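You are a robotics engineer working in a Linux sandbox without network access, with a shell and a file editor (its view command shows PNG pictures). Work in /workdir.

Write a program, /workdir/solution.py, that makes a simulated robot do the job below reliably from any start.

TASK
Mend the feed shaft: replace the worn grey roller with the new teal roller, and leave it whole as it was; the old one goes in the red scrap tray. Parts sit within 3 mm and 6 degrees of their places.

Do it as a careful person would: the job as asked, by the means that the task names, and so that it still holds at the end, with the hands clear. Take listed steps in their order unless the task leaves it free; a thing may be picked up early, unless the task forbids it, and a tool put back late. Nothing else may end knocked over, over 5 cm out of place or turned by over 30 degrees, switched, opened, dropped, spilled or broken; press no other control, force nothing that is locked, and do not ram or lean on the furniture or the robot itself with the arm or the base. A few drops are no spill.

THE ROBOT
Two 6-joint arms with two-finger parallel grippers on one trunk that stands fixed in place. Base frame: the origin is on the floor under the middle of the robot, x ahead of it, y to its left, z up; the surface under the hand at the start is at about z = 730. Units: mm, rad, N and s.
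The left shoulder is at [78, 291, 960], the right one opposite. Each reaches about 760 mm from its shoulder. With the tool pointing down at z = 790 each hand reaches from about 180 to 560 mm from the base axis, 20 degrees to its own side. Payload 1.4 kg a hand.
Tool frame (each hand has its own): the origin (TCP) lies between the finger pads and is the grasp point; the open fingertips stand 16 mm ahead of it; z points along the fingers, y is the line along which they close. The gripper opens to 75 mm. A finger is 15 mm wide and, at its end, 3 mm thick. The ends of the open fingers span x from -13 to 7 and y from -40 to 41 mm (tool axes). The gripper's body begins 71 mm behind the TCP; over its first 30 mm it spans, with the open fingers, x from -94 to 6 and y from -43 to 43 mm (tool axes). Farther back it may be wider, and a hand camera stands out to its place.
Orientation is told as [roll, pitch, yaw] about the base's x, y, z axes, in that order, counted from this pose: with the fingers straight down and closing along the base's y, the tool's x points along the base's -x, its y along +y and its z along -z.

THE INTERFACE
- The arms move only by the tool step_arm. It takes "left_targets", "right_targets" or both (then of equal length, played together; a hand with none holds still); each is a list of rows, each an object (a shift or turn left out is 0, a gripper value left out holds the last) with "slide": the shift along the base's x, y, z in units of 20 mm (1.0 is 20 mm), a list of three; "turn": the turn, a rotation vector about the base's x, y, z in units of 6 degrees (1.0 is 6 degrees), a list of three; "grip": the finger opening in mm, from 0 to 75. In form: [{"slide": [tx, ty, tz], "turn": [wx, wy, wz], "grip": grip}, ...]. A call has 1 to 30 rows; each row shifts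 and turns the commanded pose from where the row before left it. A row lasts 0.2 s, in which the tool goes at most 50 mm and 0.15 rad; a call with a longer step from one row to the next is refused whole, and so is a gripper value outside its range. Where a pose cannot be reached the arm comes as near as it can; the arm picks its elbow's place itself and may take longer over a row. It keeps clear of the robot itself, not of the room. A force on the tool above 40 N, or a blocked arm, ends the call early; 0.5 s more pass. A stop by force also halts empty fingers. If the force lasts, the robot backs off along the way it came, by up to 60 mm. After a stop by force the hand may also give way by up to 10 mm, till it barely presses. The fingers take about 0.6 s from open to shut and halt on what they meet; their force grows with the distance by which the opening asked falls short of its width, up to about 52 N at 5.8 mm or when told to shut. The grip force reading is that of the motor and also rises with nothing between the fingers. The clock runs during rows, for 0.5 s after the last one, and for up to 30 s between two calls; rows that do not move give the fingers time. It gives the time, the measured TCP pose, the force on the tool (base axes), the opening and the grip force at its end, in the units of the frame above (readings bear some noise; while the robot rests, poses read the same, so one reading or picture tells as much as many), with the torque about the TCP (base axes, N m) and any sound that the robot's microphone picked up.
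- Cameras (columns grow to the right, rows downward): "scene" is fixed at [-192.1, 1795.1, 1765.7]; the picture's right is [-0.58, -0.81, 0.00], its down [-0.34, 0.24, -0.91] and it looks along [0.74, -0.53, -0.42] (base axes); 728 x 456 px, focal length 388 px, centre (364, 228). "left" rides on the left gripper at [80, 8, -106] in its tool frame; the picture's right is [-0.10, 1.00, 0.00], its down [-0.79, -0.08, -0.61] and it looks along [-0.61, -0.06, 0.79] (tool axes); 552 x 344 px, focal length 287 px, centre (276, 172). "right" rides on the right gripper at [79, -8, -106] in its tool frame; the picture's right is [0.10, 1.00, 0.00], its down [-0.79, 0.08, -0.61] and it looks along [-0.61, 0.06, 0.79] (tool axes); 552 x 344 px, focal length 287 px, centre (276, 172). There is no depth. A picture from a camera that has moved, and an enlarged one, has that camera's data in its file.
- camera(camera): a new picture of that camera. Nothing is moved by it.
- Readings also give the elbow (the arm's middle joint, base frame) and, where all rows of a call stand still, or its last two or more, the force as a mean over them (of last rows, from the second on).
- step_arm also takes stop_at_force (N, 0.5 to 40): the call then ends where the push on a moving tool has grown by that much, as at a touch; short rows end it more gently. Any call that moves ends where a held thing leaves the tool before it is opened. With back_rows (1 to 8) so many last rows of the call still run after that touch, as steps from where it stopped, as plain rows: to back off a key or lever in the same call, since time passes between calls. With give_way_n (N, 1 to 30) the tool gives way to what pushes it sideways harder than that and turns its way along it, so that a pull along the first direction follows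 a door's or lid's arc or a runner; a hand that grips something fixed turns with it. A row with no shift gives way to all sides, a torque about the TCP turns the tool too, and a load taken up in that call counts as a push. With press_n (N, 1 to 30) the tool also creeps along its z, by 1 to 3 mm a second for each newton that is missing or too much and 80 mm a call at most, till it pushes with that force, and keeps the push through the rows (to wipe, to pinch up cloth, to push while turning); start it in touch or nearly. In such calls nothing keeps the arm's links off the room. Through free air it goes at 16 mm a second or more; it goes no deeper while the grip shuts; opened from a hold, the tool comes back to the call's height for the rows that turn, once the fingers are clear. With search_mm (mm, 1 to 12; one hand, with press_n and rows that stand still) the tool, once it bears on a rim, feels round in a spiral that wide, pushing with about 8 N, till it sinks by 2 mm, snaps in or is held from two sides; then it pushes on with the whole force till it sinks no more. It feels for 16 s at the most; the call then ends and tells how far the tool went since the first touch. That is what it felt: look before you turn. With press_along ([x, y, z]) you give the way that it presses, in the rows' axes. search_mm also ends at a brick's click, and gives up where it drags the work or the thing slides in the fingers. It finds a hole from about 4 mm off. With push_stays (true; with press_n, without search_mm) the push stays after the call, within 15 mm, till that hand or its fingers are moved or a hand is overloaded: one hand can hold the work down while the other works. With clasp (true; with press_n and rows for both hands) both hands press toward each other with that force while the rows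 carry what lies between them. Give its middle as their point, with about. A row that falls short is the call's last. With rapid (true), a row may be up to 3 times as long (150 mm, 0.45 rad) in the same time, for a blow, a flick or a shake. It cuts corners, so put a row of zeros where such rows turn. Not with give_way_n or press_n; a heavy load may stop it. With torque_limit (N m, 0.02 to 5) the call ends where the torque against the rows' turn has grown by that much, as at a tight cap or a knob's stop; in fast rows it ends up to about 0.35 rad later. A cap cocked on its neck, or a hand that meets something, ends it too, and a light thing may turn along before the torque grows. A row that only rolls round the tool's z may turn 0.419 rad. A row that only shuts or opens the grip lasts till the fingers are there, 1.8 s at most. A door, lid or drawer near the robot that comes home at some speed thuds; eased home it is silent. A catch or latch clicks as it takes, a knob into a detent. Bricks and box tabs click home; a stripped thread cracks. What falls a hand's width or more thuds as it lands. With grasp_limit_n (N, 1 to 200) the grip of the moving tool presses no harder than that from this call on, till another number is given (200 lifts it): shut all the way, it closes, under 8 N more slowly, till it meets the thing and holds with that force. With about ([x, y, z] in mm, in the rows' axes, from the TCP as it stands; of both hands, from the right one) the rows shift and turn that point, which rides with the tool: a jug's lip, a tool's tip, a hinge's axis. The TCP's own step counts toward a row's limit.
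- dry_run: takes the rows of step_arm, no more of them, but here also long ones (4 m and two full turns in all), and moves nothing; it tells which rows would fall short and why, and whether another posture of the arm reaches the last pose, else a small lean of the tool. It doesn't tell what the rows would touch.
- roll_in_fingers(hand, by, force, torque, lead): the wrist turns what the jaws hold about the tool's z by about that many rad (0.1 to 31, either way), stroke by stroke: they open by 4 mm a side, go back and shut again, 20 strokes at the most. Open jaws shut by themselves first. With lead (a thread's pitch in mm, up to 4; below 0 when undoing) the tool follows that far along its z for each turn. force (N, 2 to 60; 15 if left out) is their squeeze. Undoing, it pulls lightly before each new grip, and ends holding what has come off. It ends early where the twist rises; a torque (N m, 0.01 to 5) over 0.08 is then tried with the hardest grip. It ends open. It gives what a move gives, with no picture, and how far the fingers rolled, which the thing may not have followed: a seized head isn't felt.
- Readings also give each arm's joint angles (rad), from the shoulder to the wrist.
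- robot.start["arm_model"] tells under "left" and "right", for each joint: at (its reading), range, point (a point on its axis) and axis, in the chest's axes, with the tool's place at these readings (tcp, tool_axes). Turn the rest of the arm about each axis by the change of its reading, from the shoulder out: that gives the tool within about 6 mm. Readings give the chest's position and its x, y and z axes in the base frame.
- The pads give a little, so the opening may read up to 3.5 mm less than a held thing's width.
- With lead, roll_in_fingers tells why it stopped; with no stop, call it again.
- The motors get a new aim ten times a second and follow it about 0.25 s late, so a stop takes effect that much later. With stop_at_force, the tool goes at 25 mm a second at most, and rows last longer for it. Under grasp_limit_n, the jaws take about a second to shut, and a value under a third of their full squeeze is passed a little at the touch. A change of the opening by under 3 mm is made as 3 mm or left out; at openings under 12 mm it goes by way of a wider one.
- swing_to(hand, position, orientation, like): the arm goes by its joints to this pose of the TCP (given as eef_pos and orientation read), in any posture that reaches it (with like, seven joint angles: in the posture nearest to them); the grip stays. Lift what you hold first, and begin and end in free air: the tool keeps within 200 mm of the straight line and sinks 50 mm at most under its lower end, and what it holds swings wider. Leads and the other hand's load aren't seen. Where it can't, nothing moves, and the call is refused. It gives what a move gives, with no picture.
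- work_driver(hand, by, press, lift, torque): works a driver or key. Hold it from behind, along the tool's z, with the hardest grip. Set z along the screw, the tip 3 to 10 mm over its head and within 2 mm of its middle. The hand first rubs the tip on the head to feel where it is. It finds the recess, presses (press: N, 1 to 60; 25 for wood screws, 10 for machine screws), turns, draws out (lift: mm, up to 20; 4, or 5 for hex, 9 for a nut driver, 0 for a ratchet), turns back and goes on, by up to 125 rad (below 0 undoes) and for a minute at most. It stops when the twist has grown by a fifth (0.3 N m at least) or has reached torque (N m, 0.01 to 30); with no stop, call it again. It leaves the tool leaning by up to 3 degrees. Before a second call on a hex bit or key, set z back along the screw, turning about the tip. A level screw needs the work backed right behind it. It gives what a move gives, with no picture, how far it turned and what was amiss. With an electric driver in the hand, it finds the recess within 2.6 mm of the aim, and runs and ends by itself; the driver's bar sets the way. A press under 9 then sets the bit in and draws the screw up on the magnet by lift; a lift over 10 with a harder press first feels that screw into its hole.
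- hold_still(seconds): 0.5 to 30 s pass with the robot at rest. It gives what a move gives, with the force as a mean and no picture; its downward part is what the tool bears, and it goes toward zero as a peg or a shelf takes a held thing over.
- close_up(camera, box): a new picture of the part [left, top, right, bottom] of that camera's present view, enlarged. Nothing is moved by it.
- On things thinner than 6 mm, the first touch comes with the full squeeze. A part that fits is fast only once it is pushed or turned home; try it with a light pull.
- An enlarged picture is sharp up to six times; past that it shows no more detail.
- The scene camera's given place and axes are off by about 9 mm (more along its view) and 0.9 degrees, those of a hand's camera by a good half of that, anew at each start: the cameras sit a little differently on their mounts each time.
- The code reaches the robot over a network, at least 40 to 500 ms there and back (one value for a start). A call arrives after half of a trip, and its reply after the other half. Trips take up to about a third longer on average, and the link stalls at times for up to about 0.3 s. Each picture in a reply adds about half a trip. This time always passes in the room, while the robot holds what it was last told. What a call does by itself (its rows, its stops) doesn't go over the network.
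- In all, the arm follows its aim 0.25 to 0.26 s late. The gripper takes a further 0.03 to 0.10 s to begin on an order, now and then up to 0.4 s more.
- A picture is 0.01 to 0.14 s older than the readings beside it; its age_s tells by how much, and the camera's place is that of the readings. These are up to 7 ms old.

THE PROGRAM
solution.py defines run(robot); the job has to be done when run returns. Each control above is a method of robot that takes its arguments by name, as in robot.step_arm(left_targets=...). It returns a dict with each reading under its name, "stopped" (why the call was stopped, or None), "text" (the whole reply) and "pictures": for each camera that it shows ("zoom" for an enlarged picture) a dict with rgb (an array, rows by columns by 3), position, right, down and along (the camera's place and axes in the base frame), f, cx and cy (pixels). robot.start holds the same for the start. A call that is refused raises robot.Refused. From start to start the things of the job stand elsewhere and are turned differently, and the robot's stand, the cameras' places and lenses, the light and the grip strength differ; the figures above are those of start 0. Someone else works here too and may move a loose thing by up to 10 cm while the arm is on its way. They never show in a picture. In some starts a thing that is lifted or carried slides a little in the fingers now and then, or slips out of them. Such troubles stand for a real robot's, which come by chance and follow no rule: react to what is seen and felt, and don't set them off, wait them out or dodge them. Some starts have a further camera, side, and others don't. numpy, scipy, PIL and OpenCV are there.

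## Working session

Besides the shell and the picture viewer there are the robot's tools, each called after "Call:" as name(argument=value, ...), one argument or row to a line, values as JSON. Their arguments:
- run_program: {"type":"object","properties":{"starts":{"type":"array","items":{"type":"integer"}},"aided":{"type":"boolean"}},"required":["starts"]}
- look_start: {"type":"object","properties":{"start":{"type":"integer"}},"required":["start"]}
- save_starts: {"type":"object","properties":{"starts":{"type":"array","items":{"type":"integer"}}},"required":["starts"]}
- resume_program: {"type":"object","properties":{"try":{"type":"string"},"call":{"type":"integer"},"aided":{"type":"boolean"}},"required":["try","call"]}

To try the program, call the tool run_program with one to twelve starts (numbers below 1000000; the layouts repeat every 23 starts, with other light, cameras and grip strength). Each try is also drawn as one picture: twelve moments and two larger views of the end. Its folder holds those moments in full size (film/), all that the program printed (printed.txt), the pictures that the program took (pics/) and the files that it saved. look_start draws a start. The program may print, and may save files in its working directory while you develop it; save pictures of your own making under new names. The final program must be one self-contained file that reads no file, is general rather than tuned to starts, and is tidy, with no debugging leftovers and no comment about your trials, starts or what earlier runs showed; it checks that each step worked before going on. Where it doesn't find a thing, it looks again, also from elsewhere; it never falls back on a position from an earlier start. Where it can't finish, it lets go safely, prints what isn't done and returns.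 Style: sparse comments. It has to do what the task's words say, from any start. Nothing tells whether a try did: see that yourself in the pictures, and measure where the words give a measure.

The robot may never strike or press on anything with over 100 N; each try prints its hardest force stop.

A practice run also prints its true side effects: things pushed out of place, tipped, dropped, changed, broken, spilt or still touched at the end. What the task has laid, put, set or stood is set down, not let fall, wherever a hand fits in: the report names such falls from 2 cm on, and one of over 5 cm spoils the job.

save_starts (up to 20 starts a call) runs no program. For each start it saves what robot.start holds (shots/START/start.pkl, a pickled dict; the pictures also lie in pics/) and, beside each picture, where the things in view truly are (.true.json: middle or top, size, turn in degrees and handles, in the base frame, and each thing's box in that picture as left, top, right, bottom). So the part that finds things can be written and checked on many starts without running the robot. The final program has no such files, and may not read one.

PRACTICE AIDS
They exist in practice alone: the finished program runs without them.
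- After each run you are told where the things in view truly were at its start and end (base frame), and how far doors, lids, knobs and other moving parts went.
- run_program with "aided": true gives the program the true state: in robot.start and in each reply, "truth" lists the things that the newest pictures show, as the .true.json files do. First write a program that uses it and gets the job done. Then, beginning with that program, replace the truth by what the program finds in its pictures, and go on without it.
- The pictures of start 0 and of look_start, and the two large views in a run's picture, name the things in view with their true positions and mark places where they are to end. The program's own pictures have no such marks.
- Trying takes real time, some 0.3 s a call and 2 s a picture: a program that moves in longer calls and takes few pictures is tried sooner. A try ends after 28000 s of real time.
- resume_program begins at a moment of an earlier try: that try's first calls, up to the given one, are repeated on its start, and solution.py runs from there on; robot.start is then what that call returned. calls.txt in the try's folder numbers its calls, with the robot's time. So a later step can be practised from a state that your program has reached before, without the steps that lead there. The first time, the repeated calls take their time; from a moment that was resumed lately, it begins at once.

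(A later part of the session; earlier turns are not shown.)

```bash
cd /workdir && cat src/d_hand.py src/e_cell.py
```

```text
Shot = namedtuple("Shot", "picture camera read q gap beside")


class Hand:
    def __init__(self, robot, side):
        start = robot.start
        self.robot, self.side, self.other = robot, side, None
        self.arm = Arm(start["arm_model"][side], Pose(start["chest position"], np.array(start["chest axes"]).T))
        self.shoulder = self.arm.points[0]
        self.offsets, self.lag, self.mount = np.zeros(6), np.zeros(6), Pose()
        self.note(start)
        self.command = self.read
        self.whole = self.load = self.held = None
        self.heard, self.blocked = "", False
        self.home = Pose([260, np.sign(self.shoulder[1]) * 340, TABLE + 230], attitude(0, rad(10)))

    def note(self, reply):
        side = self.side
        turn = Rotation.from_euler("xyz", reply[side + "_orientation"]).as_matrix()
        self.read = Pose(reply[side + "_eef_pos"], turn @ attitude(0, 0))
        self.q = np.array(reply[side + "_joint angles"])[JOINTS]
        self.gap, self.squeeze = reply[side + "_finger_gap"], reply[side + "_finger_force"]
        self.force = np.array(reply[side + "_ft_force"])

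    def drift(self, q):
        """What takes the tool's pose as read to its pose in the world."""
        return self.arm.forward(q + self.offsets)[0] * self.arm.forward(q)[0].inv

    @property
    def pose(self):
        return self.drift(self.q) * self.read

    @property
    def lost_load(self):
        return self.load and self.gap < 6

    def yaw_to(self, point):
        return bearing((point - self.shoulder).T)

    def aim(self, goal, push=(0, 0, 0)):
        """The command that holds the tool at goal while it pushes with that force."""
        q = self.q + self.arm.inverse(goal)[0] - self.arm.inverse(self.pose)[0]
        tool, jacobian = self.arm.forward(q)
        bent = self.arm.forward(q + jacobian[:3].T @ push / 1000 / JOINT_STIFFNESS)[0]
        wanted = bent * tool.inv * self.drift(q).inv * goal
        return Pose(wanted.p + self.lag[:3], spin(self.lag[3:]) @ wanted.R)

    def play(self, rows, **options):
        """Runs the rows and tells whether all of them were carried out."""
        for first in range(0, len(rows), 30):
            try:
                reply = self.robot.step_arm(**{self.side + "_targets": rows[first:first + 30]}, **options)
            except self.robot.Refused as refusal:
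                self.rebase()
                raise Trouble(f"a move was refused: {refusal}") from None
            self.note(reply)
            self.other.note(reply)
            self.heard = reply["text"].partition("heard:")[2].partition("\n")[0]
            self.blocked = bool(reply["stopped"])
            done = not self.blocked and "out of reach" not in reply["text"]
            if not done:
                self.rebase()
            if self.lost_load:
                raise Trouble(f"the {self.load.name} slipped out of the {self.side} hand")
            if not done:
                return False
        return True

    def rebase(self):
        self.command = Pose(self.read.p + self.lag[:3], spin(self.lag[3:]) @ self.read.R)

    def move(self, *goals, step=40, push=(0, 0, 0), learn=0.4, rest=1, **options):
        """Goes through the goals by at most step a row; learn is the share of the final miss to allow for later."""
        rows = []
        for goal in goals:
            command = self.aim(goal, push)
            shift, turn = command.p - self.command.p, spin_of(command.R @ self.command.R.T)
            count = int(max(norm(shift) / step, norm(turn) / 0.12)) + 1
            rows += [{"slide": (shift / count / 20).tolist(), "turn": (turn / count / rad(6)).tolist()}] * count
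            self.command = command
        done = self.play(rows + [{}] * rest, **options)
        if done:
            lag = np.r_[self.command.p - self.read.p, spin_of(self.command.R @ self.read.R.T)]
            self.lag += learn * (lag - self.lag)
        return done

    def raised(self, pose, height):
        """The pose lifted to a height, with the fingers leaning out or in as far as the reach demands."""
        hinge = heading(self.yaw_to(pose.p) - np.pi / 2)
        place = pose.p + UP * max(height - pose.p[2], 0)
        poses = [Pose(place, spin(hinge * lean) @ pose.R) for lean in rad([0, 12, -15, 24, -30, 40, -45])]
        return next((pose for pose in poses if self.arm.reaches(pose, 0.06)), poses[0])

    def travel(self, goal, alone=True):
        """Goes up, across above everything on the table, and down to the goal; alone, the other hand makes room."""
        if alone:
            self.other.withdraw()
        for _ in range(2):
            here = self.pose
            height = max(TABLE + 185, min(here.p[2], goal.p[2]))
            first, last = self.raised(here, height), self.raised(goal, height)
            route = [first, self.raised(first.toward(last, 0.5), height), last] * (not alike(here, goal, 60, 0.3))
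            if self.move(*route, goal) or alike(self.pose, goal, 15, 0.1):
                return
            if self.blocked:
                break
        self.arm.missed = self.arm.missed[-3:] + [goal]
        raise Trouble(f"the {self.side} hand didn't get where it should")

    def withdraw(self):
        if norm(self.pose.p - self.home.p) > 30:
            self.travel(self.home, alone=False)

    def viewpoints(self, point, distance, turn):
        """Poses from which the camera sees a point clear of the fingers."""
        for share, pitch in product((1, 0.5, 0), rad([15, 25, 5, -5, 35, -15])):
            pose = looking_at(point, distance, self.yaw_to(point) + share * turn, pitch, rad(22))
            if self.arm.reaches(pose):
                yield pose

    def approach(self, goal, back, within=1.4, tries=3):
        """Comes to the goal the same way at each try, so that the joints' friction can be allowed for."""
        for _ in range(tries):
            self.move(goal + back, step=15, learn=0, rest=0)
            self.move(goal, step=4, learn=0.7)
            if norm(self.pose.p - goal.p) < within:
                return

    def feel_down(self, force, depth=0, **options):
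        """Lets the load sink as far as it goes under a light push."""
        self.play([{}] * min(3 + int(depth / 2.5), 30), press_n=force, press_along=[0, 0, -1], **options)
        self.rebase()

    def grip(self, opening, force=200):
        self.load = None
        self.play([{"grip": float(opening)}, {}, {}], grasp_limit_n=force)

    def close_on(self, part, place, width):
        self.grip(0)
        if not min(width, part.body.radius + part.body.flat) - 4.5 < self.gap < max(width, 2 * part.body.radius) + 2:
            self.grip(min(width + 20, 75))
            raise Trouble(f"the fingers missed the {part.name}")
        self.load, self.held = part, self.pose.inv * place

    def carrying(self, place):
        """The tool pose that brings the load to a place."""
        return place * self.held.inv

    def touch_down(self, goal):
        """Lowers the load till it bears on something, and tells how far above the goal that was."""
        for force in (4, 6, 9):
            self.move(goal - 8 * UP, step=2, learn=0, rest=0, stop_at_force=force)
            if self.pose.p[2] - goal.p[2] < 3:
                break
        return self.pose.p[2] - goal.p[2]

    def slide(self, goal):
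        """Moves the load along the shaft, easing it free where it binds."""
        way = unit(goal.p - self.pose.p)
        self.move(goal + way * min(5 - norm(goal.p - self.pose.p), 0), step=3, learn=0, rest=0)
        for attempt in range(6):
            if self.move(goal, step=5, learn=0, stop_at_force=6 + attempt):
                return
            here = goal - way * (norm(goal.p - self.pose.p) + 2)
            self.rock(here, way, rad(3))
        raise Trouble(f"the {self.load.name} sticks on the shaft")

    def rock(self, tool, axis, angle, **options):
        """Turns the load to and fro about its middle."""
        middle = (tool * self.held).p
        turns = [Pose(middle, spin(axis * angle * k)) * Pose(-middle) for k in (0, 1, -1, 0)]
        self.move(*[turn * tool for turn in turns], step=2, learn=0, **options)

    def shoot(self, point=None, span=None):
        """A picture, enlarged to span millimetres from top to bottom round the point if one is given."""
        if point is None:
            self.whole = self.framed(self.robot.camera(camera=self.side)["pictures"][self.side])
            return self.whole
        whole = self.view(self.whole._replace(read=self.read, q=self.q), bare=True)
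        half = whole.size / 2 * np.clip(span / whole.grain(point) / whole.size[1], 1 / 6, 1)
        middle = np.clip(whole.project(point), half, whole.size - half)
        box = np.round(np.r_[middle - half, middle + half]).astype(int).tolist()
        return self.framed(self.robot.close_up(camera=self.side, box=box)["pictures"]["zoom"])

    def framed(self, picture):
        axes = Rotation.from_matrix(np.array([picture[k] for k in ("right", "down", "along")]).T).as_matrix()
        return Shot(picture, self.read.inv * Pose(picture["position"], axes), self.read, self.q, self.gap,
                    (self.other.read, self.other.q, self.other.gap))

    def view(self, shot, bare=False):
        tool = self.drift(shot.q) * shot.read
        read, q, gap = shot.beside
        blocks = [] if bare else gripper_blocks(tool, shot.gap)[1:] + gripper_blocks(self.other.drift(q) * read, gap)
        return View(shot.picture, tool * self.mount * shot.camera, blocks)

    def look(self, point=None, span=None):
        return self.view(self.shoot(point, span))

    def calibrate_mount(self, shots):
        """Finds where the camera truly sits from the outline of the fingers."""
        views = [View(shot.picture, shot.camera) for shot in shots]
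        shape = partial(finger_outline, shots[0].gap)
        shifts = grid((14, 0.7), (14, 0.7), (18, 2)) @ views[0].camera.R.T
        widest = sorted(views, key=lambda view: view.focal)[:3]
        start = Pose(shifts[sum(match(view, shape, Pose(), shifts) for view in widest).argmax()])
        found = fit(views, shape, start, (5, 5, 0.006, 0.006), (4, 3, 2, 2))
        self.mount = found.pose.inv
        return found.quality


def calibrate_joints(hands, sightings, guess):
    """Finds the joint offsets that make all sightings (hand, shot, stand in tool axes) agree on one upright stand."""
    def misses(x):
        for hand, offsets in zip(hands, x[2:].reshape(-1, 6)):
            hand.offsets = offsets.copy()
        middle = np.r_[x[:2], TABLE + 60]
        seen = [hand.drift(shot.q) * shot.read * stand for hand, shot, stand in sightings]
        return np.concatenate([np.r_[pose(60 * UP) - middle, 150 * pose.axis[:2]] for pose in seen] + [x[2:] / 0.05])

    start = np.r_[guess[:2], np.zeros(6 * len(hands))]
    best = least_squares(misses, start, loss="soft_l1", f_scale=1.5, x_scale=np.r_[1, 1, [0.003] * 6 * len(hands)]).x
    return np.r_[best[:2], TABLE], np.median(np.abs(misses(best)))
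class Cell:
    """What is known of the table, and the ways to find it out."""

    def __init__(self, robot):
        self.hands = self.left, self.right = Hand(robot, "left"), Hand(robot, "right")
        self.left.other, self.right.other = self.right, self.left
        self.stand = self.tray = self.table = None
        self.stack = [WORN] + MENDED[1:]
        self.places, self.last_seen = {}, {}
        self.setbacks = 0

    @property
    def variation(self):
        """From -1 to 1, another after each setback, so that a second look is from elsewhere."""
        return np.sin(2.4 * self.setbacks)

    def seat(self, part, height=None):
        return self.stand * Pose(UP * (part.seat if height is None else height))

    def scan(self):
        """Pictures of the whole table, as (hand, shot)."""
        scans = []
        for hand in self.hands:
            side = np.sign(hand.shoulder[1])
            for yaw, pitch in ((15, 3), (25, 28), (-15, 20)):
                place = [290, side * (190 + 50 * self.variation), TABLE + 260]
                hand.travel(Pose(place, attitude(rad(-side * yaw), rad(pitch))))
                scans.append((hand, hand.shoot()))
        return scans

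    def past_stand(self, view):
        """The view, told that the stand hides what lies behind it."""
        view.blocks.append(ConvexHull(grid((22, 22), (22, 22), (68, 68)) + self.stand.p + 68 * UP).equations)
        return view

    def survey(self):
        scans = self.scan()
        middle, reach = np.array([500, 0, TABLE]), (210, 360)
        for place in search([hand.view(shot) for hand, shot in scans], unkeyed(assembly(self.stack)), middle, reach):
            sightings = self.calibrate(place)
            if sightings:
                break
        else:
            raise Trouble("the feed shaft wasn't found")
        close = [hand.view(shot) for hand, shot, _ in sightings]
        self.turn_stand(close, [hand.drift(shot.q) * shot.read * stand for hand, shot, stand in sightings])
        views = [self.past_stand(hand.view(shot)) for hand, shot in scans]
        self.table = TableMap(views + [self.past_stand(view) for view in close], self.stand)
        self.tray = self.tray_in(views, middle)
        for point in self.candidates(views, NEW)[:1]:
            self.last_seen[NEW] = point

    def calibrate(self, place):
        """Looks at the stand from several sides and calibrates both arms on it."""
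        shape, sightings = unkeyed(assembly(self.stack)), []
        for hand in self.hands:
            shots, stand = [], Pose(place)
            for pitch, turn, back, height in ((8, 0, 130, 170), (29, 29, 110, 120), (46, 0, 130, 90),
                                              (29, -29, 110, 120), (29, 0, 90, 130)):
                yaw = hand.yaw_to(stand.p) + rad(turn + 10 * self.variation)
                goal = Pose(stand.p + height * UP - back * heading(yaw), attitude(yaw, rad(pitch)))
                if not hand.arm.reaches(goal, 0.05):
                    continue
                hand.move(goal) if shots else hand.travel(goal)
                shot = hand.shoot(stand(60 * UP), 210)
                found = track(hand.view(shot), shape, stand, 25 if shots else 55, (30, 30, 0.1, 0.01), 0.06)
                if found:
                    shots.append(shot)
                    stand = found
                elif not shots:
                    break
            if len(shots) < 3:
                return None
            hand.calibrate_mount(shots)
            for shot in shots:
                found = track(hand.view(shot), shape, stand, 25, (30, 30, 0.1, 0.01), 0.06)
                sightings += [(hand, shot, shot.read.inv * found)] if found else []
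        place, error = calibrate_joints(self.hands, sightings, place)
        if error > 1.5:
            raise Trouble("the views of the shaft don't agree")
        self.stand = Pose(place)
        return sightings

    def turn_stand(self, views, poses):
        """Finds which way the shaft's flat faces from the flat of the roller on it."""
        shape = assembly(self.stack)
        poses = [Pose(pose.p, swing(UP, pose.axis)) for pose in poses]
        turn = best_turn(views, [s if s.radius > s.flat > 5 else s._replace(edges="") for s in shape], poses)
        fits = [fit([view], shape, pose * upright(UP * 0, turn), (3, 3, 0.02, 0.2)) for view, pose in zip(views, poses)]
        self.stand = upright(self.stand.p, turn + np.median([wrap(found.pose.yaw - turn) for found in fits]))

    def unknown_ground(self, points):
        """Which points are over something other than table, board or tray that may be tall, being far enough off."""
        room, board = self.table.at(points)
        far = norm(points[:, :2]) > norm(self.stand.p[:2]) - 20
        return far & (room < 4) & (board < -24) & ~self.over_tray(points, 40)

    def over_tray(self, points, margin):
        return np.zeros(len(points), bool) if self.tray is None else norm((points - self.tray)[:, :2]) < 60 + margin

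    def clear_above(self, points):
        return not (self.unknown_ground(points) & (points[:, 2] < TABLE + 285)).any()

    def face(self, hand, point, turn=0.0, distance=330):
        """Brings the hand's camera to bear on a point from above, if it can."""
        for away in (distance, 410, 490):
            for pose in hand.viewpoints(point, away, rad(turn + 12 * self.variation)):
                if self.clear_above(pose(gripper_points(75))):
                    hand.travel(pose)
                    return True
        return False

    def sight_stand(self, hand):
        """Updates the stand's pose from a new picture, which it returns."""
        view = hand.look(self.stand(62 * UP), 175)
        found = track(view, assembly(self.stack), upright([*self.stand.p[:2], TABLE], self.stand.yaw), 10,
                      (5, 3, 0.01, 0.001))
        if not found:
            raise Trouble("the shaft isn't where it was")
        self.stand = found
        return view

    def seated(self, view, part):
        solids = [solid for solid in part.solids if solid.edges != "o"]
        found = fit([view], solids, hunt(view, solids, self.seat(part), 2), (0.5, 1.5, 0.001, 0.05))
        near = norm(found.pose.p - self.seat(part).p) < 4
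        return near and found.quality > 0.4 and colour_share(view, solids, found.pose)[0] > 0.5

    def find_stand(self):
        """Finds the stand again, and whether a missing part has come down its shaft."""
        hand, shape, old = self.left, unkeyed(assembly(self.stack)), np.r_[self.stand.p[:2], TABLE]
        views, poses = [], []
        for turn in (25, -25):
            self.face(hand, self.stand(70 * UP), turn, 290)
            places = [self.stand.p] if poses else [old] + search([hand.look()], shape, old, (120, 120), 2)
            for place in places:
                view = hand.look(place + 62 * UP, 190)
                found = track(view, shape, upright(place, self.stand.yaw), 12, (10, 2, 0.01, 0.001))
                if found:
                    self.stand, views, poses = found, views + [view], poses + [found]
                    break
        if not poses:
            raise Trouble("the feed shaft wasn't found again")
        if self.stack and norm(self.stand.p - old) > 8:
            self.turn_stand(views, poses)
        for part in [WORN] + MENDED:
            if self.is_lost(part) and part.seat == MENDED[len(self.stack) % 5].seat and self.seated(views[-1], part):
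                self.stack.append(part)

    def is_lost(self, part):
        return part not in [*self.stack, *self.places, self.left.load, self.right.load]

    @staticmethod
    def tray_in(views, near):
        """The middle of the scrap tray, from the view that shows it most completely."""
        best = (0.35, None)
        for view in views:
            pixels = blob(view, "red", near)
            if pixels is not None:
                points = view.at_height(pixels, TABLE + 20)[:, :2].astype(np.float32)
                centre, sides, _ = cv2.minAreaRect(points)
                best = min(best, (np.abs(np.array(sides) / 128 - 1).max(), np.r_[centre, TABLE + 4]), key=lambda b: b[0])
        return best[1]

    def find_tray(self, hand):
        tray = self.tray
        for _ in range(3):
            if tray is None:
                tray = self.tray_in([owner.view(shot) for owner, shot in self.scan()], self.stand.p)
            if tray is not None and self.face(hand, tray, distance=380):
                expected, tray = tray, self.tray_in([hand.look()], tray)
                if tray is not None and norm(tray - expected) < 25:
                    self.tray = tray
                    return
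        raise Trouble("the scrap tray wasn't found")

    def candidates(self, views, part):
        """Where the part may lie, the likeliest first."""
        cells = (grid((270, 3), (570, 3), (0, 1)) + [470, 0, TABLE]).reshape(181, -1, 3)
        weights = 1.0 * (norm(cells - self.stand.p) > (30 if part.colour in HUES else 50))
        weights *= np.min([norm((cells - hand.shoulder)[..., :2]) for hand in self.hands], 0) < 690
        for other, place in self.places.items():
            weights *= norm((cells - place(other.middle))[..., :2]) > other.body.radius + 8
        if part in self.last_seen:
            weights /= 1 + (norm((cells - self.last_seen[part])[..., :2]) / 130) ** 2
        return likely_places(views, part, cells + (part.middle + 2 * UP), weights)

    def inspect(self, part, point):
        """Notes the part's pose if two views show it near the point."""
        views = []
        for hand in sorted(self.hands, key=lambda hand: norm(hand.shoulder - point)):
            for turn in (-30, 30):
                if len(views) < 2 and self.face(hand, point, turn):
                    view = self.past_stand(hand.look(point, 110))
                    views += [view] if view.shows(point[None])[0] else []
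        found = recognise(views, part, point) if len(views) == 2 else None
        if found is None or not -12 < (found(part.corners)[:, 2] - TABLE).min() < 26:
            return False
        if part.keyed and not part.flatted and found.axis[2] > 0.9:
            view = hand.look(found(part.middle), 50)
            found = track(view, unkeyed(part.solids), found, 5, (3, 1, 0.001, 0.001)) or found
            found = found * upright(0 * UP, best_turn([view], part.solids, [found]))
        self.places[part] = found
        return True

    def find(self, part):
        """Looks for a part where it was last seen, then all over the table."""
        if part in self.last_seen and self.inspect(part, self.last_seen[part]):
            return
        views = [self.past_stand(hand.view(shot)) for hand, shot in self.scan()]
        if not any(self.inspect(part, point) for point in self.candidates(views, part)):
            raise Trouble(f"the {part.name} wasn't found")

    def lose(self, part, point):
        self.places.pop(part, None)
        self.last_seen[part] = np.r_[point[:2], TABLE + 4] + part.middle
```

```bash
cd /workdir && cat src/f_plan.py
```

```text
OPENING = 20  # how much wider than a part the fingers open

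# the tool's pose in the part's frame, the part's width there, and a penalty for being off square
Grasp = namedtuple("Grasp", "tool width skew")


def grasps(part):
    """The ways of holding an upright part by its sides."""
    radius, flat = part.body.radius, part.body.flat

    def grasp(yaw, width, centre=0.0, skew=0.0):
        return Grasp(tip_at([centre, 0, part.hold] - 3 * heading(yaw), yaw, part.pitch), width, skew)

    if not part.flatted:
        return [grasp(yaw, 2 * radius) for yaw in rad(np.arange(0, 360, 10))]
    return ([grasp(rad(end + skew), 2 * radius, skew=rad(abs(skew)) / 4)
             for end in (0, 180) for skew in (-22, -11, 0, 11, 22)]
            + [grasp(rad(yaw), radius + flat, (flat - radius) / 2) for yaw in (-90, 90)])


def loose_grasps(part, place):
    """The ways of taking a part by its sides or ends however it lies, with the fingertips just clear of the surface."""
    floor, middle = part.foot(place)[2], UP * (part.body.low + part.body.high) / 2
    lean = bearing(place.axis if abs(place.axis[2]) < 0.99 else place.R[:, 0])
    for yaw, pitch in product(lean + rad(np.arange(0, 360, 10)), rad([52, 45, 36, 25, 10, -10, -25])):
        axes = attitude(yaw, pitch)
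        across = axes[:, 1] @ place.R
        if not 0.1 < abs(across[2]) < 0.995:
            extent = (part.corners - middle) @ across
            tool = Pose(place(middle + across * (extent.max() + extent.min()) / 2) - 9 * axes[:, 2], axes)
            tool += UP * max(floor + 2.5 - tool([TIP, TIP * [-1, 1, 1]])[:, 2].min(), 0)
            on_corner = part.flatted and 0.38 < abs(across[0]) < 0.99
            yield Grasp(place.inv * tool, np.ptp(extent), min(3 * abs(across[2]), 0.5) + 0.6 * on_corner)


def release_pitches(part, held, standing):
    """Tool pitches at which a part that is let go ends standing, or else on its side, as (its lean, pitch)."""
    if abs(held.axis[1]) > 0.7:
        return [] if standing else [(0, rad(25)), (0, rad(10))]
    level, options = np.arctan2(-held.axis[0], -held.axis[2]), set()
    turns, leeway = ((0, 180)[:1 + part.reversible], 25) if standing else ((-90, 90), 7 if part is GEAR else 18)
    for best, (low, high) in product(wrap(level + rad(turns)), rad([(-38, 56), (-32, 50), (-26, 44), (-20, 38)])):
        options.add((abs(best - np.clip(best, low, high)), np.clip(best, low, high)))
    return sorted(option for option in options if option[0] < rad(leeway))


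def facing(tool):
    """The yaw of a tool pose."""
    return bearing(tool.R[:, 1]) - np.pi / 2


def strain(hand, tool, lean=0.0):
    """How far a tool pose is turned from the arm's easiest yaw."""
    return abs(wrap(facing(tool) - hand.yaw_to(tool.p) - lean))


def stretch(hand, spots, yaws, pitch):
    """How far tool poses at these spots and yaws lie outside the arm's comfortable range."""
    ways = np.stack([np.cos(yaws), np.sin(yaws)], -1)
    wrist, camera = (spots[:, None, :2] + ways * (attitude(0, pitch) @ point)[0] for point in (WRIST, CAMERA))
    away = norm(wrist - hand.shoulder[:2])
    return np.max([away - 480 - 130 * min(pitch, 0), 240 - away, 240 - camera[..., 0], 0 * away], 0) / 40


def settled(part, axes):
    """How a part comes to rest when it is let go so turned."""
    if part.reversible and axes[2, 2] < 0:
        axes = axes * [1, -1, -1]
    return swing(axes[:, 2], UP) @ axes if axes[2, 2] > 0.7 else axes


def stands(place):
    return place.axis[2] > np.cos(rad(8))


class Planner(Cell):
    def touches(self, points, margin, part=None):
        """Which points come within a margin of the loose things other than a part."""
        hit = self.over_tray(points, 8 + margin) & (points[:, 2] < TABLE + 38) & (part is not WORN)
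        for other, place in self.places.items():
            if other is not part:
                near = norm((points - place(other.middle))[:, :2]) < other.body.radius + margin
                hit |= near & (points[:, 2] < place(other.corners)[:, 2].max() + 4 + margin)
        return hit

    def fits(self, hand, tool, gap, part, landing=False):
        """Whether the hand can come down to a pose without touching anything but the part; a landing needs more room."""
        if strain(hand, tool) > rad(80) or norm((tool.p - hand.other.home.p)[:2]) < 225:
            return False
        points, margin = tool(gripper_points(round(gap))), max(7 - 2 * self.setbacks, 1) + 5 * landing
        height = points[:, 2] - TABLE
        apart = norm((points - self.stand.p)[:, :2]) - margin
        hit = (height < -4) | (apart < 22) & (height < 140 + margin) | (apart < 46) & (height < 20 + margin)
        hit |= self.touches(points, margin, part) & ~(self.over_tray(points, -12) & self.over_tray(tool.p[None], -12))
        room, board = self.table.at(points)
        if landing:
            hit |= (room < 4) & (height < np.where(board > -24, BOARD, 38)) | self.unknown_ground(points)
        else:
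            hit |= (board > 0) & (height < BOARD - 3 - self.setbacks)
            hit |= self.unknown_ground(points) & (norm(points[:, :2]) > norm(tool.p[:2]) + 70)
        return (not hit.any() and hand.arm.reaches(tool, 0.14 if landing else 0.1)
                and hand.arm.reaches(tool + 60 * UP, 0.09 if landing else 0.05))

    def spots(self, part):
        """Free places on the table or the board, the handiest first."""
        spots = self.stand.p + grid((260, 14), (420, 14), (0, 1))
        room, board = self.table.at(spots)
        spots[:, 2] = TABLE + BOARD * (board > 0)
        room, apart = np.maximum(room, board - 4), norm(spots - self.stand.p)
        good = (room > part.body.radius + 16) & (apart > 88) & ~self.over_tray(spots, 35)
        good &= (norm(spots[:, :2]) < norm(self.stand.p[:2]) + 40) | (board > 0)
        for other, place in self.places.items():
            if other is not part:
                good &= norm((spots - place(other.middle))[:, :2]) > max(56 - 4 * self.setbacks, 44)
        cost = apart - 3 * np.minimum(room, 55) + 0.3 * np.abs(norm((spots - self.left.shoulder)[:, :2]) - 450)
        return spots[good][np.argsort(cost[good])]

    def landings(self, hand, part, held, gap, pitch, spots):
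        """Poses at which the hand, so pitched, can let go of a part that sits thus in its fingers."""
        options = sorted(product(range(len(spots)), range(-60, 61, 10)), key=lambda pair: pair[0] + pair[1] ** 2 / 50)
        for index, turn in options:
            spot = spots[index]
            place = part.resting(spot, attitude(hand.yaw_to(spot) + rad(turn), pitch) @ held.R)
            if self.fits(hand, place * held.inv, gap + OPENING, part, landing=len(spots) > 1):
                yield place

    def shaft_grasps(self, part, hands):
        """The hands and grasps that suit a part on the shaft, the easiest first."""
        options = []
        for hand, grasp in product(hands, grasps(part)):
            lean = -np.sign(hand.shoulder[1]) * rad(10 + 15 * self.variation)
            options.append((strain(hand, self.seat(part) * grasp.tool, lean) + grasp.skew, hand, grasp))
        for cost, hand, grasp in sorted(options, key=lambda option: option[0]):
            tools = [self.seat(part, height) * grasp.tool for height in (part.seat, SHAFT_TOP + 30)]
            tools.append(tools[0] - 50 * heading(facing(tools[0])))
            if cost < rad(52) and all(hand.arm.reaches(tool) for tool in tools):
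                yield hand, grasp

    def suiting(self, part):
        """The hands and grasps with which a part may go on to where it belongs."""
        if part is WORN:
            return [(self.left, grasp) for grasp in grasps(part)]
        return list(self.shaft_grasps(part, self.hands if part is NEW else [self.left]))

    def taker(self, part, place, suiting, limit=70):
        """The first of these hands and grasps that can take the part where it stands, and the part's pose."""
        options = [(hand, grasp, place) for hand, grasp in suiting if stands(place)]
        if not part.keyed:
            options = [(hand, grasp, upright(place.p, hand.yaw_to(place.p) + rad(turn) - facing(grasp.tool)))
                       for hand, grasp, _ in options[:1] for turn in sorted(range(-70, 71, 10), key=abs)]
        for most, (hand, grasp, place) in product((40, limit), options):
            tool = place * grasp.tool
            if strain(hand, tool) < rad(most) and self.fits(hand, tool, grasp.width + OPENING, part):
                return hand, grasp, place
        return None

    def next_effort(self, part, axes, suiting, spots, yaws):
        """How awkward the next grasp is after letting go at each spot and yaw; axes is the part's turn at yaw zero."""
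        standing = axes[2, 2] > 0.7
        if not standing:
            ways = [(hand, yaws + bearing(-end * axes[:, 2]), 0)
                    for hand in self.hands for end in (1, -1)[:1 + part.reversible]]
        elif part.keyed:
            ways = [(hand, yaws + facing(Pose(R=axes) * grasp.tool), grasp.skew) for hand, grasp in suiting]
        else:
            ways = [(self.left, 0 * yaws + self.left.yaw_to(spots)[:, None], 0)]
        return np.min([wrap(yaw - hand.yaw_to(spots)[:, None]) ** 2 + skew
                       + stretch(hand, spots, yaw, part.pitch if standing else rad(45)) for hand, yaw, skew in ways], 0)

    def relays(self, part, source, suiting, standing):
        """The ways to move a part and leave it standing, or else lying, as (hand, grasp, landing); the easiest first."""
        spots, turns, options = self.spots(part), rad(np.arange(-70, 71, 10)), []
        spots = np.vstack([spots[:30:2], spots[30::3]])
        crowding = np.linspace(0, 0.4, len(spots))[:, None]
        for hand, grasp in product(self.hands, loose_grasps(part, source)):
            tool, pitches = source * grasp.tool, release_pitches(part, grasp.tool.inv, standing)
            if not pitches or not self.fits(hand, tool, grasp.width + OPENING, part):
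                continue
            effort = 0.5 * strain(hand, tool) ** 2 + grasp.skew + 0.2 * abs(tool.axis[2] + 0.8) + crowding + 0.5 * turns ** 2
            yaws = hand.yaw_to(spots)[:, None] + turns
            for lean, pitch in pitches:
                axes = settled(part, attitude(0, pitch) @ grasp.tool.inv.R)
                costs = effort + 2 * (lean + stretch(hand, spots, yaws, pitch))
                costs += self.next_effort(part, axes, suiting, spots, yaws)
                options += [(row.min(), hand, grasp, spot, yaw[row.argmin()], pitch)
                            for row, spot, yaw in zip(costs, spots, yaws)]
        for _, hand, grasp, spot, yaw, pitch in sorted(options, key=lambda option: option[0])[:6000]:
            place = part.resting(spot, attitude(yaw, pitch) @ grasp.tool.inv.R)
            if self.fits(hand, place * grasp.tool, grasp.width + OPENING, part, landing=True):
                yield hand, grasp, place

    def plan_relay(self, part):
        """A hand, grasp and landing after which the part can be taken where it belongs, or at least be stood up."""
        source, suiting = self.places[part], self.suiting(part)
        for standing in (True, False):
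            first, tried = None, [source]
            for hand, grasp, place in islice(self.relays(part, source, suiting, standing), 400):
                rest = part.resting(part.foot(place), settled(part, place.R))
                if len(tried) > 30 or any(alike(rest, other, 25, 0.15) for other in tried):
                    continue
                if self.taker(part, rest, suiting, 55) if standing else any(self.relays(part, rest, suiting, True)):
                    return hand, grasp, place
                first, tried = first or (hand, grasp, place), tried + [rest]
            if first:
                return first
        raise Trouble(f"the {part.name} is out of reach")

    def holding_pose(self, hand):
        """Where the hand's shut fingertips press on the stand's foot from the side."""
        for turn, pitch in product((0, 12, -10, 24, 36), (55, 45)):
            yaw = hand.yaw_to(self.stand.p) + rad(turn)
            axes = attitude(yaw, rad(pitch), rad(-90))
            tool = Pose(self.stand.p + (BASE_TOP + 2) * UP - 19 * heading(yaw) - 16 * axes[:, 2], axes)
            if hand.arm.reaches(tool, 0.05) and not self.touches((tool - 12 * heading(yaw))(gripper_points(0)), 8).any():
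                return tool
        raise Trouble("the stand can't be held down")

    def lookout(self, hand, tools, gap):
        """A pose from which the other hand sees the shaft's tip from the side, clear of this one at these poses."""
        taken = KDTree(np.vstack([tool(gripper_points(round(gap))) for tool in tools]))
        for distance, spread, pitch in product((310, 350, 400), (75, 65, 85, 55, 100, 45), (28, 22, 38, 14)):
            yaw = facing(tools[0]) + np.sign(hand.shoulder[1]) * rad(spread)
            pose = looking_at(self.stand.p + 75 * UP, distance, yaw, rad(pitch), rad(42))
            points = pose(gripper_points(75))
            if taken.query(points)[0].min() > 25 and self.clear_above(points) and hand.other.arm.reaches(pose, 0.05):
                return pose
        return None
```

```bash
cd /workdir && cat src/g_job.py
```

```text
class Job(Planner):
    def __init__(self, robot):
        super().__init__(robot)
        self.cap_fast, self.presses, self.watched = True, 0, False

    @staticmethod
    def fit_load(hand, view, start):
        """The load may slide between the pads; it is taken to have swung there only where that is plain."""
        spread = (3, 3, 0.001, 0.03 if hand.load.flatted else 0.001)
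        steady = fit([view], hand.load.solids, start, spread)
        swung = fit([view], hand.load.solids, steady.pose, spread, hinge=hand.pose.R[:, 1])
        plain = norm(swung.pose.axis - steady.pose.axis) > rad(4) and swung.quality > steady.quality + 0.08
        return swung if plain else steady

    def see_load(self, hand):
        """Measures how the load sits in the fingers."""
        part, tool = hand.load, hand.pose
        view = hand.look((tool * hand.held)(part.middle), 80)
        found = self.fit_load(hand, view, hunt(view, part.solids, tool * hand.held, 3))
        if found.quality < 0.6:
            shifts = grid((20, 1), (0.7, 0.7), (20, 1)) @ tool.R.T
            for turn in rad(sorted(range(-40, 41, 8), key=abs)):
                pose = tool * Pose(TIP / 2, spin([0, turn, 0])) * Pose(-TIP / 2) * hand.held
                other = self.fit_load(hand, view, pose + shifts[match(view, part.solids, pose, shifts).argmax()])
                if other.quality > found.quality + 0.1 and colour_share(view, part.solids, other.pose)[0] > 0.5:
                    found = other
        if found.quality > 0.45:
            hand.held = tool.inv * found.pose

    def sight(self, hand, part):
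        """Updates the pose of a loose part from close by, and tells whether it is still there."""
        place = self.places[part]
        view = hand.look(place(part.middle), 100)
        turn = 0.1 if part.flatted or abs(place.axis[2]) < 0.9 else 0.001
        found = track(view, part.solids, place, 22, (8, 1.5, 0.002, turn))
        if found and (part is not GEAR or norm(found.p - place.p) < 8):
            self.places[part] = found
        else:
            self.lose(part, (found or place)(part.middle))
        return part in self.places

    def pick(self, hand, part, grasp):
        hand.grip(grasp.width + OPENING)
        hand.travel(self.places[part] * grasp.tool + 45 * UP)
        if not self.sight(hand, part):
            raise Trouble(f"the {part.name} isn't where it was")
        place = self.places[part]
        tool = place * grasp.tool
        self.lose(part, place(part.middle))
        hand.move(tool + 32 * UP, step=12)
        hand.approach(tool, 10 * UP)
        hand.close_on(part, place, grasp.width)
        hand.move(tool + 40 * UP, step=12)
        self.see_load(hand)

    def lower(self, hand, place, clearance):
        """Lowers the load from a clearance above the place, and lets go once it bears on something."""
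        part, axes = hand.load, hand.carrying(place).R
        hand.travel(hand.carrying(place) + (clearance + 20) * UP)
        self.see_load(hand)
        if not stands(place):
            place = part.resting(part.foot(place), axes @ hand.held.R)
        hand.move(hand.carrying(place) + clearance * UP, step=5)
        if hand.touch_down(hand.carrying(place)) > 14:
            raise Trouble(f"something is in the way of the {part.name}")
        self.places[part] = Pose((hand.pose * hand.held).p, place.R)
        hand.grip(hand.gap + OPENING)
        hand.move(hand.pose + 48 * UP, step=15)

    def set_down(self, hand, place):
        part = hand.load
        self.lower(hand, place, 12)
        if not (stands(place) and self.sight(hand, part)):
            self.lose(part, place(part.middle))
            self.find(part)

    def park(self, hand):
        part = hand.load
        for _, pitch in release_pitches(part, hand.held, True) + release_pitches(part, hand.held, False) + [(0, rad(25))]:
            for place in self.landings(hand, part, hand.held, hand.gap, pitch, self.spots(part)):
                return self.set_down(hand, place)
        raise Trouble(f"there is no room for the {part.name}")

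    def fetch(self, part):
        """Picks a part up in a way that suits where it belongs, standing it elsewhere first if need be."""
        for _ in range(5):
            taker = self.taker(part, self.places[part], self.suiting(part))
            if taker:
                hand, grasp, self.places[part] = taker
                self.pick(hand, part, grasp)
                return hand
            hand, grasp, place = self.plan_relay(part)
            self.pick(hand, part, grasp)
            self.set_down(hand, place)
        raise Trouble(f"the {part.name} can't be taken the right way round")

    def hold_stand(self, hand):
        """Brings the shut fingertips onto the stand's foot and returns their pose."""
        tool = self.holding_pose(hand)
        way = heading(bearing(tool.axis))
        hand.grip(0)
        hand.travel(tool + (90 * UP - 60 * way), alone=False)
        hand.approach(tool + 3 * UP, 8 * UP - 12 * way, 2)
        for force in (5, 15):
            hand.move(tool, push=-force * UP, step=5, learn=0)
        return tool

    def free_stand(self, hand, tool):
        way = heading(bearing(tool.axis))
        hand.move(tool + 3 * UP, step=5)
        hand.move(tool + (10 * UP - 15 * way), tool + (90 * UP - 90 * way))
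        hand.grip(75)
        hand.withdraw()

    def pull_cap(self, hand, holding):
        tool = hand.pose
        for force in range(4, 56, 3):
            if force % 9 == 4 and hand.other.force[2] < 28:
                hand.other.move(holding, push=-(24 + force / 2) * UP, step=5, learn=0)
            hand.move(tool + force / 6 * UP, push=force * UP, step=3, learn=0, rest=2)
            if hand.pose.p[2] - tool.p[2] > 12:
                self.cap_fast = False
                return
        raise Trouble("the cap doesn't come off")

    def take_off(self, part):
        """Lifts the topmost part off the shaft with the left hand."""
        hand, grasp = next(self.shaft_grasps(part, [self.left]), (None, None))
        if hand is None:
            raise Trouble("the shaft is out of reach")
        hand.grip(grasp.width + OPENING)
        tool = self.seat(part) * grasp.tool
        hand.travel(tool - 50 * heading(facing(tool)))
        self.sight_stand(hand)
        holding = self.hold_stand(hand.other) if part is CAP else None
        if holding:
            self.sight_stand(hand)
        tool = self.seat(part) * grasp.tool
        hand.approach(tool, -12 * heading(facing(tool)))
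        hand.close_on(part, self.seat(part), grasp.width)
        self.stack.pop()
        if holding:
            self.pull_cap(hand, holding)
        else:
            hand.slide(hand.carrying(self.seat(part, SHAFT_TOP + 12)))
        hand.move(hand.carrying(self.seat(part, SHAFT_TOP + 35)), step=10)
        if holding:
            self.free_stand(hand.other, holding)
        return hand

    def scrap(self, hand):
        self.find_tray(hand)
        self.see_load(hand)
        for _, pitch in release_pitches(WORN, hand.held, True) + release_pitches(WORN, hand.held, False):
            for place in self.landings(hand, WORN, hand.held, hand.gap, pitch, [self.tray]):
                self.lower(hand, place, 34)
                return self.find_tray(hand)
        raise Trouble("the tray is out of reach")

    @property
    def scrapped(self):
        return (WORN in self.places and self.tray is not None
                and norm((self.places[WORN](WORN.middle) - self.tray)[:2]) < 50)

    def load_on_stand(self, hand):
        return self.stand.inv * hand.pose * hand.held

    def gauge(self, hand):
        """Measures where the load is beside the shaft's tip, with both cameras."""
        part, place = hand.load, hand.pose * hand.held
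        views = [hand.look(place.p - 20 * UP, 150)] + ([hand.other.look(self.stand(75 * UP), 175)] if self.watched else [])
        for view in views:
            view.blocks.append(ConvexHull(place(part.corners)).equations)
            shape = assembly(self.stack)
            found = fit([view], shape, hunt(view, shape, self.stand, 6), (2, 1, 0.004, 0.002), prior=self.stand)
            if found.quality < 0.3:
                raise Trouble("the shaft isn't where it was")
            view.blocks.pop()
            view.camera = self.stand * found.pose.inv * view.camera
        found = fit(views, part.solids, hunt(views[0], part.solids, place, 5), (3, 3, 0.001, 0.001), (8, 6, 4, 3, 2.5))
        hand.held = hand.pose.inv * found.pose

    def align(self, hand, turn):
        part = hand.load
        hand.move(hand.carrying(self.seat(part, SHAFT_TOP + 14) * upright(0 * UP, turn)), step=5)
        self.see_load(hand)
        hand.move(hand.carrying(self.seat(part, SHAFT_TOP + 9) * upright(0 * UP, turn)), step=4)
        self.gauge(hand)
        for _ in range(4):
            hand.approach(hand.carrying(self.seat(part, SHAFT_TOP + 4) * upright(0 * UP, turn)), 8 * UP, tries=1)
            self.gauge(hand)
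            off = self.load_on_stand(hand)
            if norm(off.p[:2]) < 1.7 and norm(off.axis[:2]) < 0.035:
                return

    def thread(self, hand):
        """Brings the load's bore over the shaft's tip and feels it on."""
        part = hand.load
        for turn in (0, 0, 9, -9, 18, -18) if part.keyed else (0, 0, 0):
            self.align(hand, rad(turn))
            hand.feel_down(5, search_mm=3.5)
            if self.load_on_stand(hand).p[2] < SHAFT_TOP - 4:
                return
        raise Trouble(f"the {part.name} doesn't go onto the shaft")

    def leave_on_shaft(self, hand):
        """Lowers a threaded load to its seat, lets go and backs away."""
        part = hand.load
        self.cap_fast |= part is CAP and "snap" in hand.heard
        for attempt in range(4):
            depth = self.load_on_stand(hand).p[2] - part.seat
            if depth < 3:
                break
            if attempt:
                hand.rock(hand.pose + 2 * UP, UP, rad(3))
            hand.feel_down(5 + 2 * attempt, depth)
        self.stack.append(part)
        hand.grip(hand.gap + OPENING)
        hand.move(hand.pose + (3 * UP - 50 * heading(facing(hand.pose))), step=15)

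    def put_on(self, hand):
        part = hand.load
        tools = [hand.carrying(self.seat(part, height)) for height in (SHAFT_TOP + 20, SHAFT_TOP, part.seat)]
        lookout = self.lookout(hand, tools, hand.gap + OPENING)
        self.watched = lookout is not None
        if not self.watched and self.face(hand, self.stand(40 * UP)):
            self.sight_stand(hand)
        hand.travel(tools[0] + 8 * UP)
        if self.watched:
            hand.other.grip(75)
            hand.other.travel(lookout, alone=False)
            self.sight_stand(hand.other)
        self.thread(hand)
        self.leave_on_shaft(hand)
        if not self.seated(self.sight_stand(hand), part):
            self.lose(self.stack.pop(), self.stand.p)
            raise Trouble(f"the {part.name} isn't on its seat")

    def press_cap(self, hand):
        """Pushes on the cap with the shut fingertips till it snaps home."""
        yaw, top = hand.yaw_to(self.stand.p), (CAP.seat + CAP.length + 2) * UP
        pitch = next((pitch for pitch in rad([15, 22, 30]) if hand.arm.reaches(tip_at(self.stand(top + 50 * UP), yaw, pitch))),
                     rad(36))
        hand.travel(tip_at(self.stand(top + 25 * UP), yaw, pitch) - 25 * heading(yaw))
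        hand.grip(0)
        self.sight_stand(hand)
        tool = tip_at(self.stand(top), yaw, pitch) - heading(yaw)
        hand.approach(tool + 3 * UP, 9 * UP)
        self.presses += 1
        for force in range(4, 50, 5):
            pushing = hand.move(tool - force / 8 * UP, push=-force * UP, step=3, learn=0, rest=2)
            self.cap_fast = "snap" in hand.heard
            if self.cap_fast or not pushing or hand.pose.p[2] < tool.p[2] - 16:
                break
        hand.move(tool + 2 * UP, tool + 25 * UP, step=5)
        hand.grip(75)
        if not self.cap_fast:
            raise Trouble("the cap hasn't snapped home")

    def retreat(self, hand):
        """Gets the hand clear of whatever it was at; a load on the shaft stays there."""
        if hand.lost_load:
            self.lose(hand.load, hand.pose.p)
            hand.load = None
        if hand.load and norm(self.load_on_stand(hand).p[:2]) < 8 and self.load_on_stand(hand).p[2] < SHAFT_TOP - 3:
            self.leave_on_shaft(hand)
        tool = hand.pose
        if not hand.load and self.stand and norm((tool.p - self.stand.p)[:2]) < 45 and tool.p[2] < TABLE + 145:
            hand.move(tool + 4 * UP, tool + (10 * UP - 60 * unit(tool.axis * [1, 1, 0])), step=8, learn=0)
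        hand.move(hand.pose + UP * max(TABLE + 185 - hand.pose.p[2], 0), step=15, learn=0)
        if not hand.load:
            hand.grip(75)

    def recover(self):
        for hand in self.hands:
            self.retreat(hand)
        if self.table:
            self.find_stand()
            for hand in self.hands:
                if hand.load:
                    self.park(hand)

    def step(self):
        """Does the next thing, and tells whether the job is done."""
        if not self.table:
            self.survey()
        elif lost := [part for part in [WORN] + MENDED if self.is_lost(part)]:
            self.find(lost[0])
        elif WORN in self.stack[-1:]:
            self.scrap(self.take_off(WORN))
        elif WORN in self.stack:
            self.park(self.take_off(self.stack[-1]))
        elif not self.scrapped:
            self.scrap(self.fetch(WORN))
        elif self.stack != MENDED:
            self.put_on(self.fetch(MENDED[len(self.stack)]))
        elif not self.cap_fast and self.presses == 2:
            self.presses = 0
            self.park(self.take_off(CAP))
        elif not self.cap_fast:
            self.press_cap(self.left)
        else:
            return self.check()
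        return False

    def check(self):
        """A last look at the shaft and the tray."""
        self.find_stand()
        tray = self.tray
        self.find_tray(self.left)
        if norm(self.tray - tray) > 15:
            self.lose(WORN, self.tray)
        return self.scrapped

    def left_undone(self):
        if not self.scrapped:
            yield "the worn roller isn't in the scrap tray"
        for part in MENDED:
            if part not in self.stack:
                yield f"the {part.name} isn't on the shaft"
        if CAP in self.stack and not self.cap_fast:
            yield "the cap isn't pressed home"

    def work(self):
        troubled = False
        while self.setbacks < 12:
            try:
                if troubled:
                    self.recover()
                troubled = False
                if self.step():
                    return
            except Trouble as trouble:
                print("Setback:", trouble)
                self.setbacks += 1
                troubled = True

    def finish(self):
        """Puts down whatever is still held and takes the hands clear."""
        for action, hand in product((self.retreat, self.park, Hand.withdraw), self.hands):
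            try:
                if hand.load or action != self.park:
                    action(hand)
            except Trouble as trouble:
                print("Setback:", trouble)


def run(robot):
    job = Job(robot)
    job.work()
    job.finish()
    undone = list(job.left_undone())
    print("Not done: " + "; ".join(undone) if undone else "Done: the shaft is mended and the worn roller scrapped.")
```

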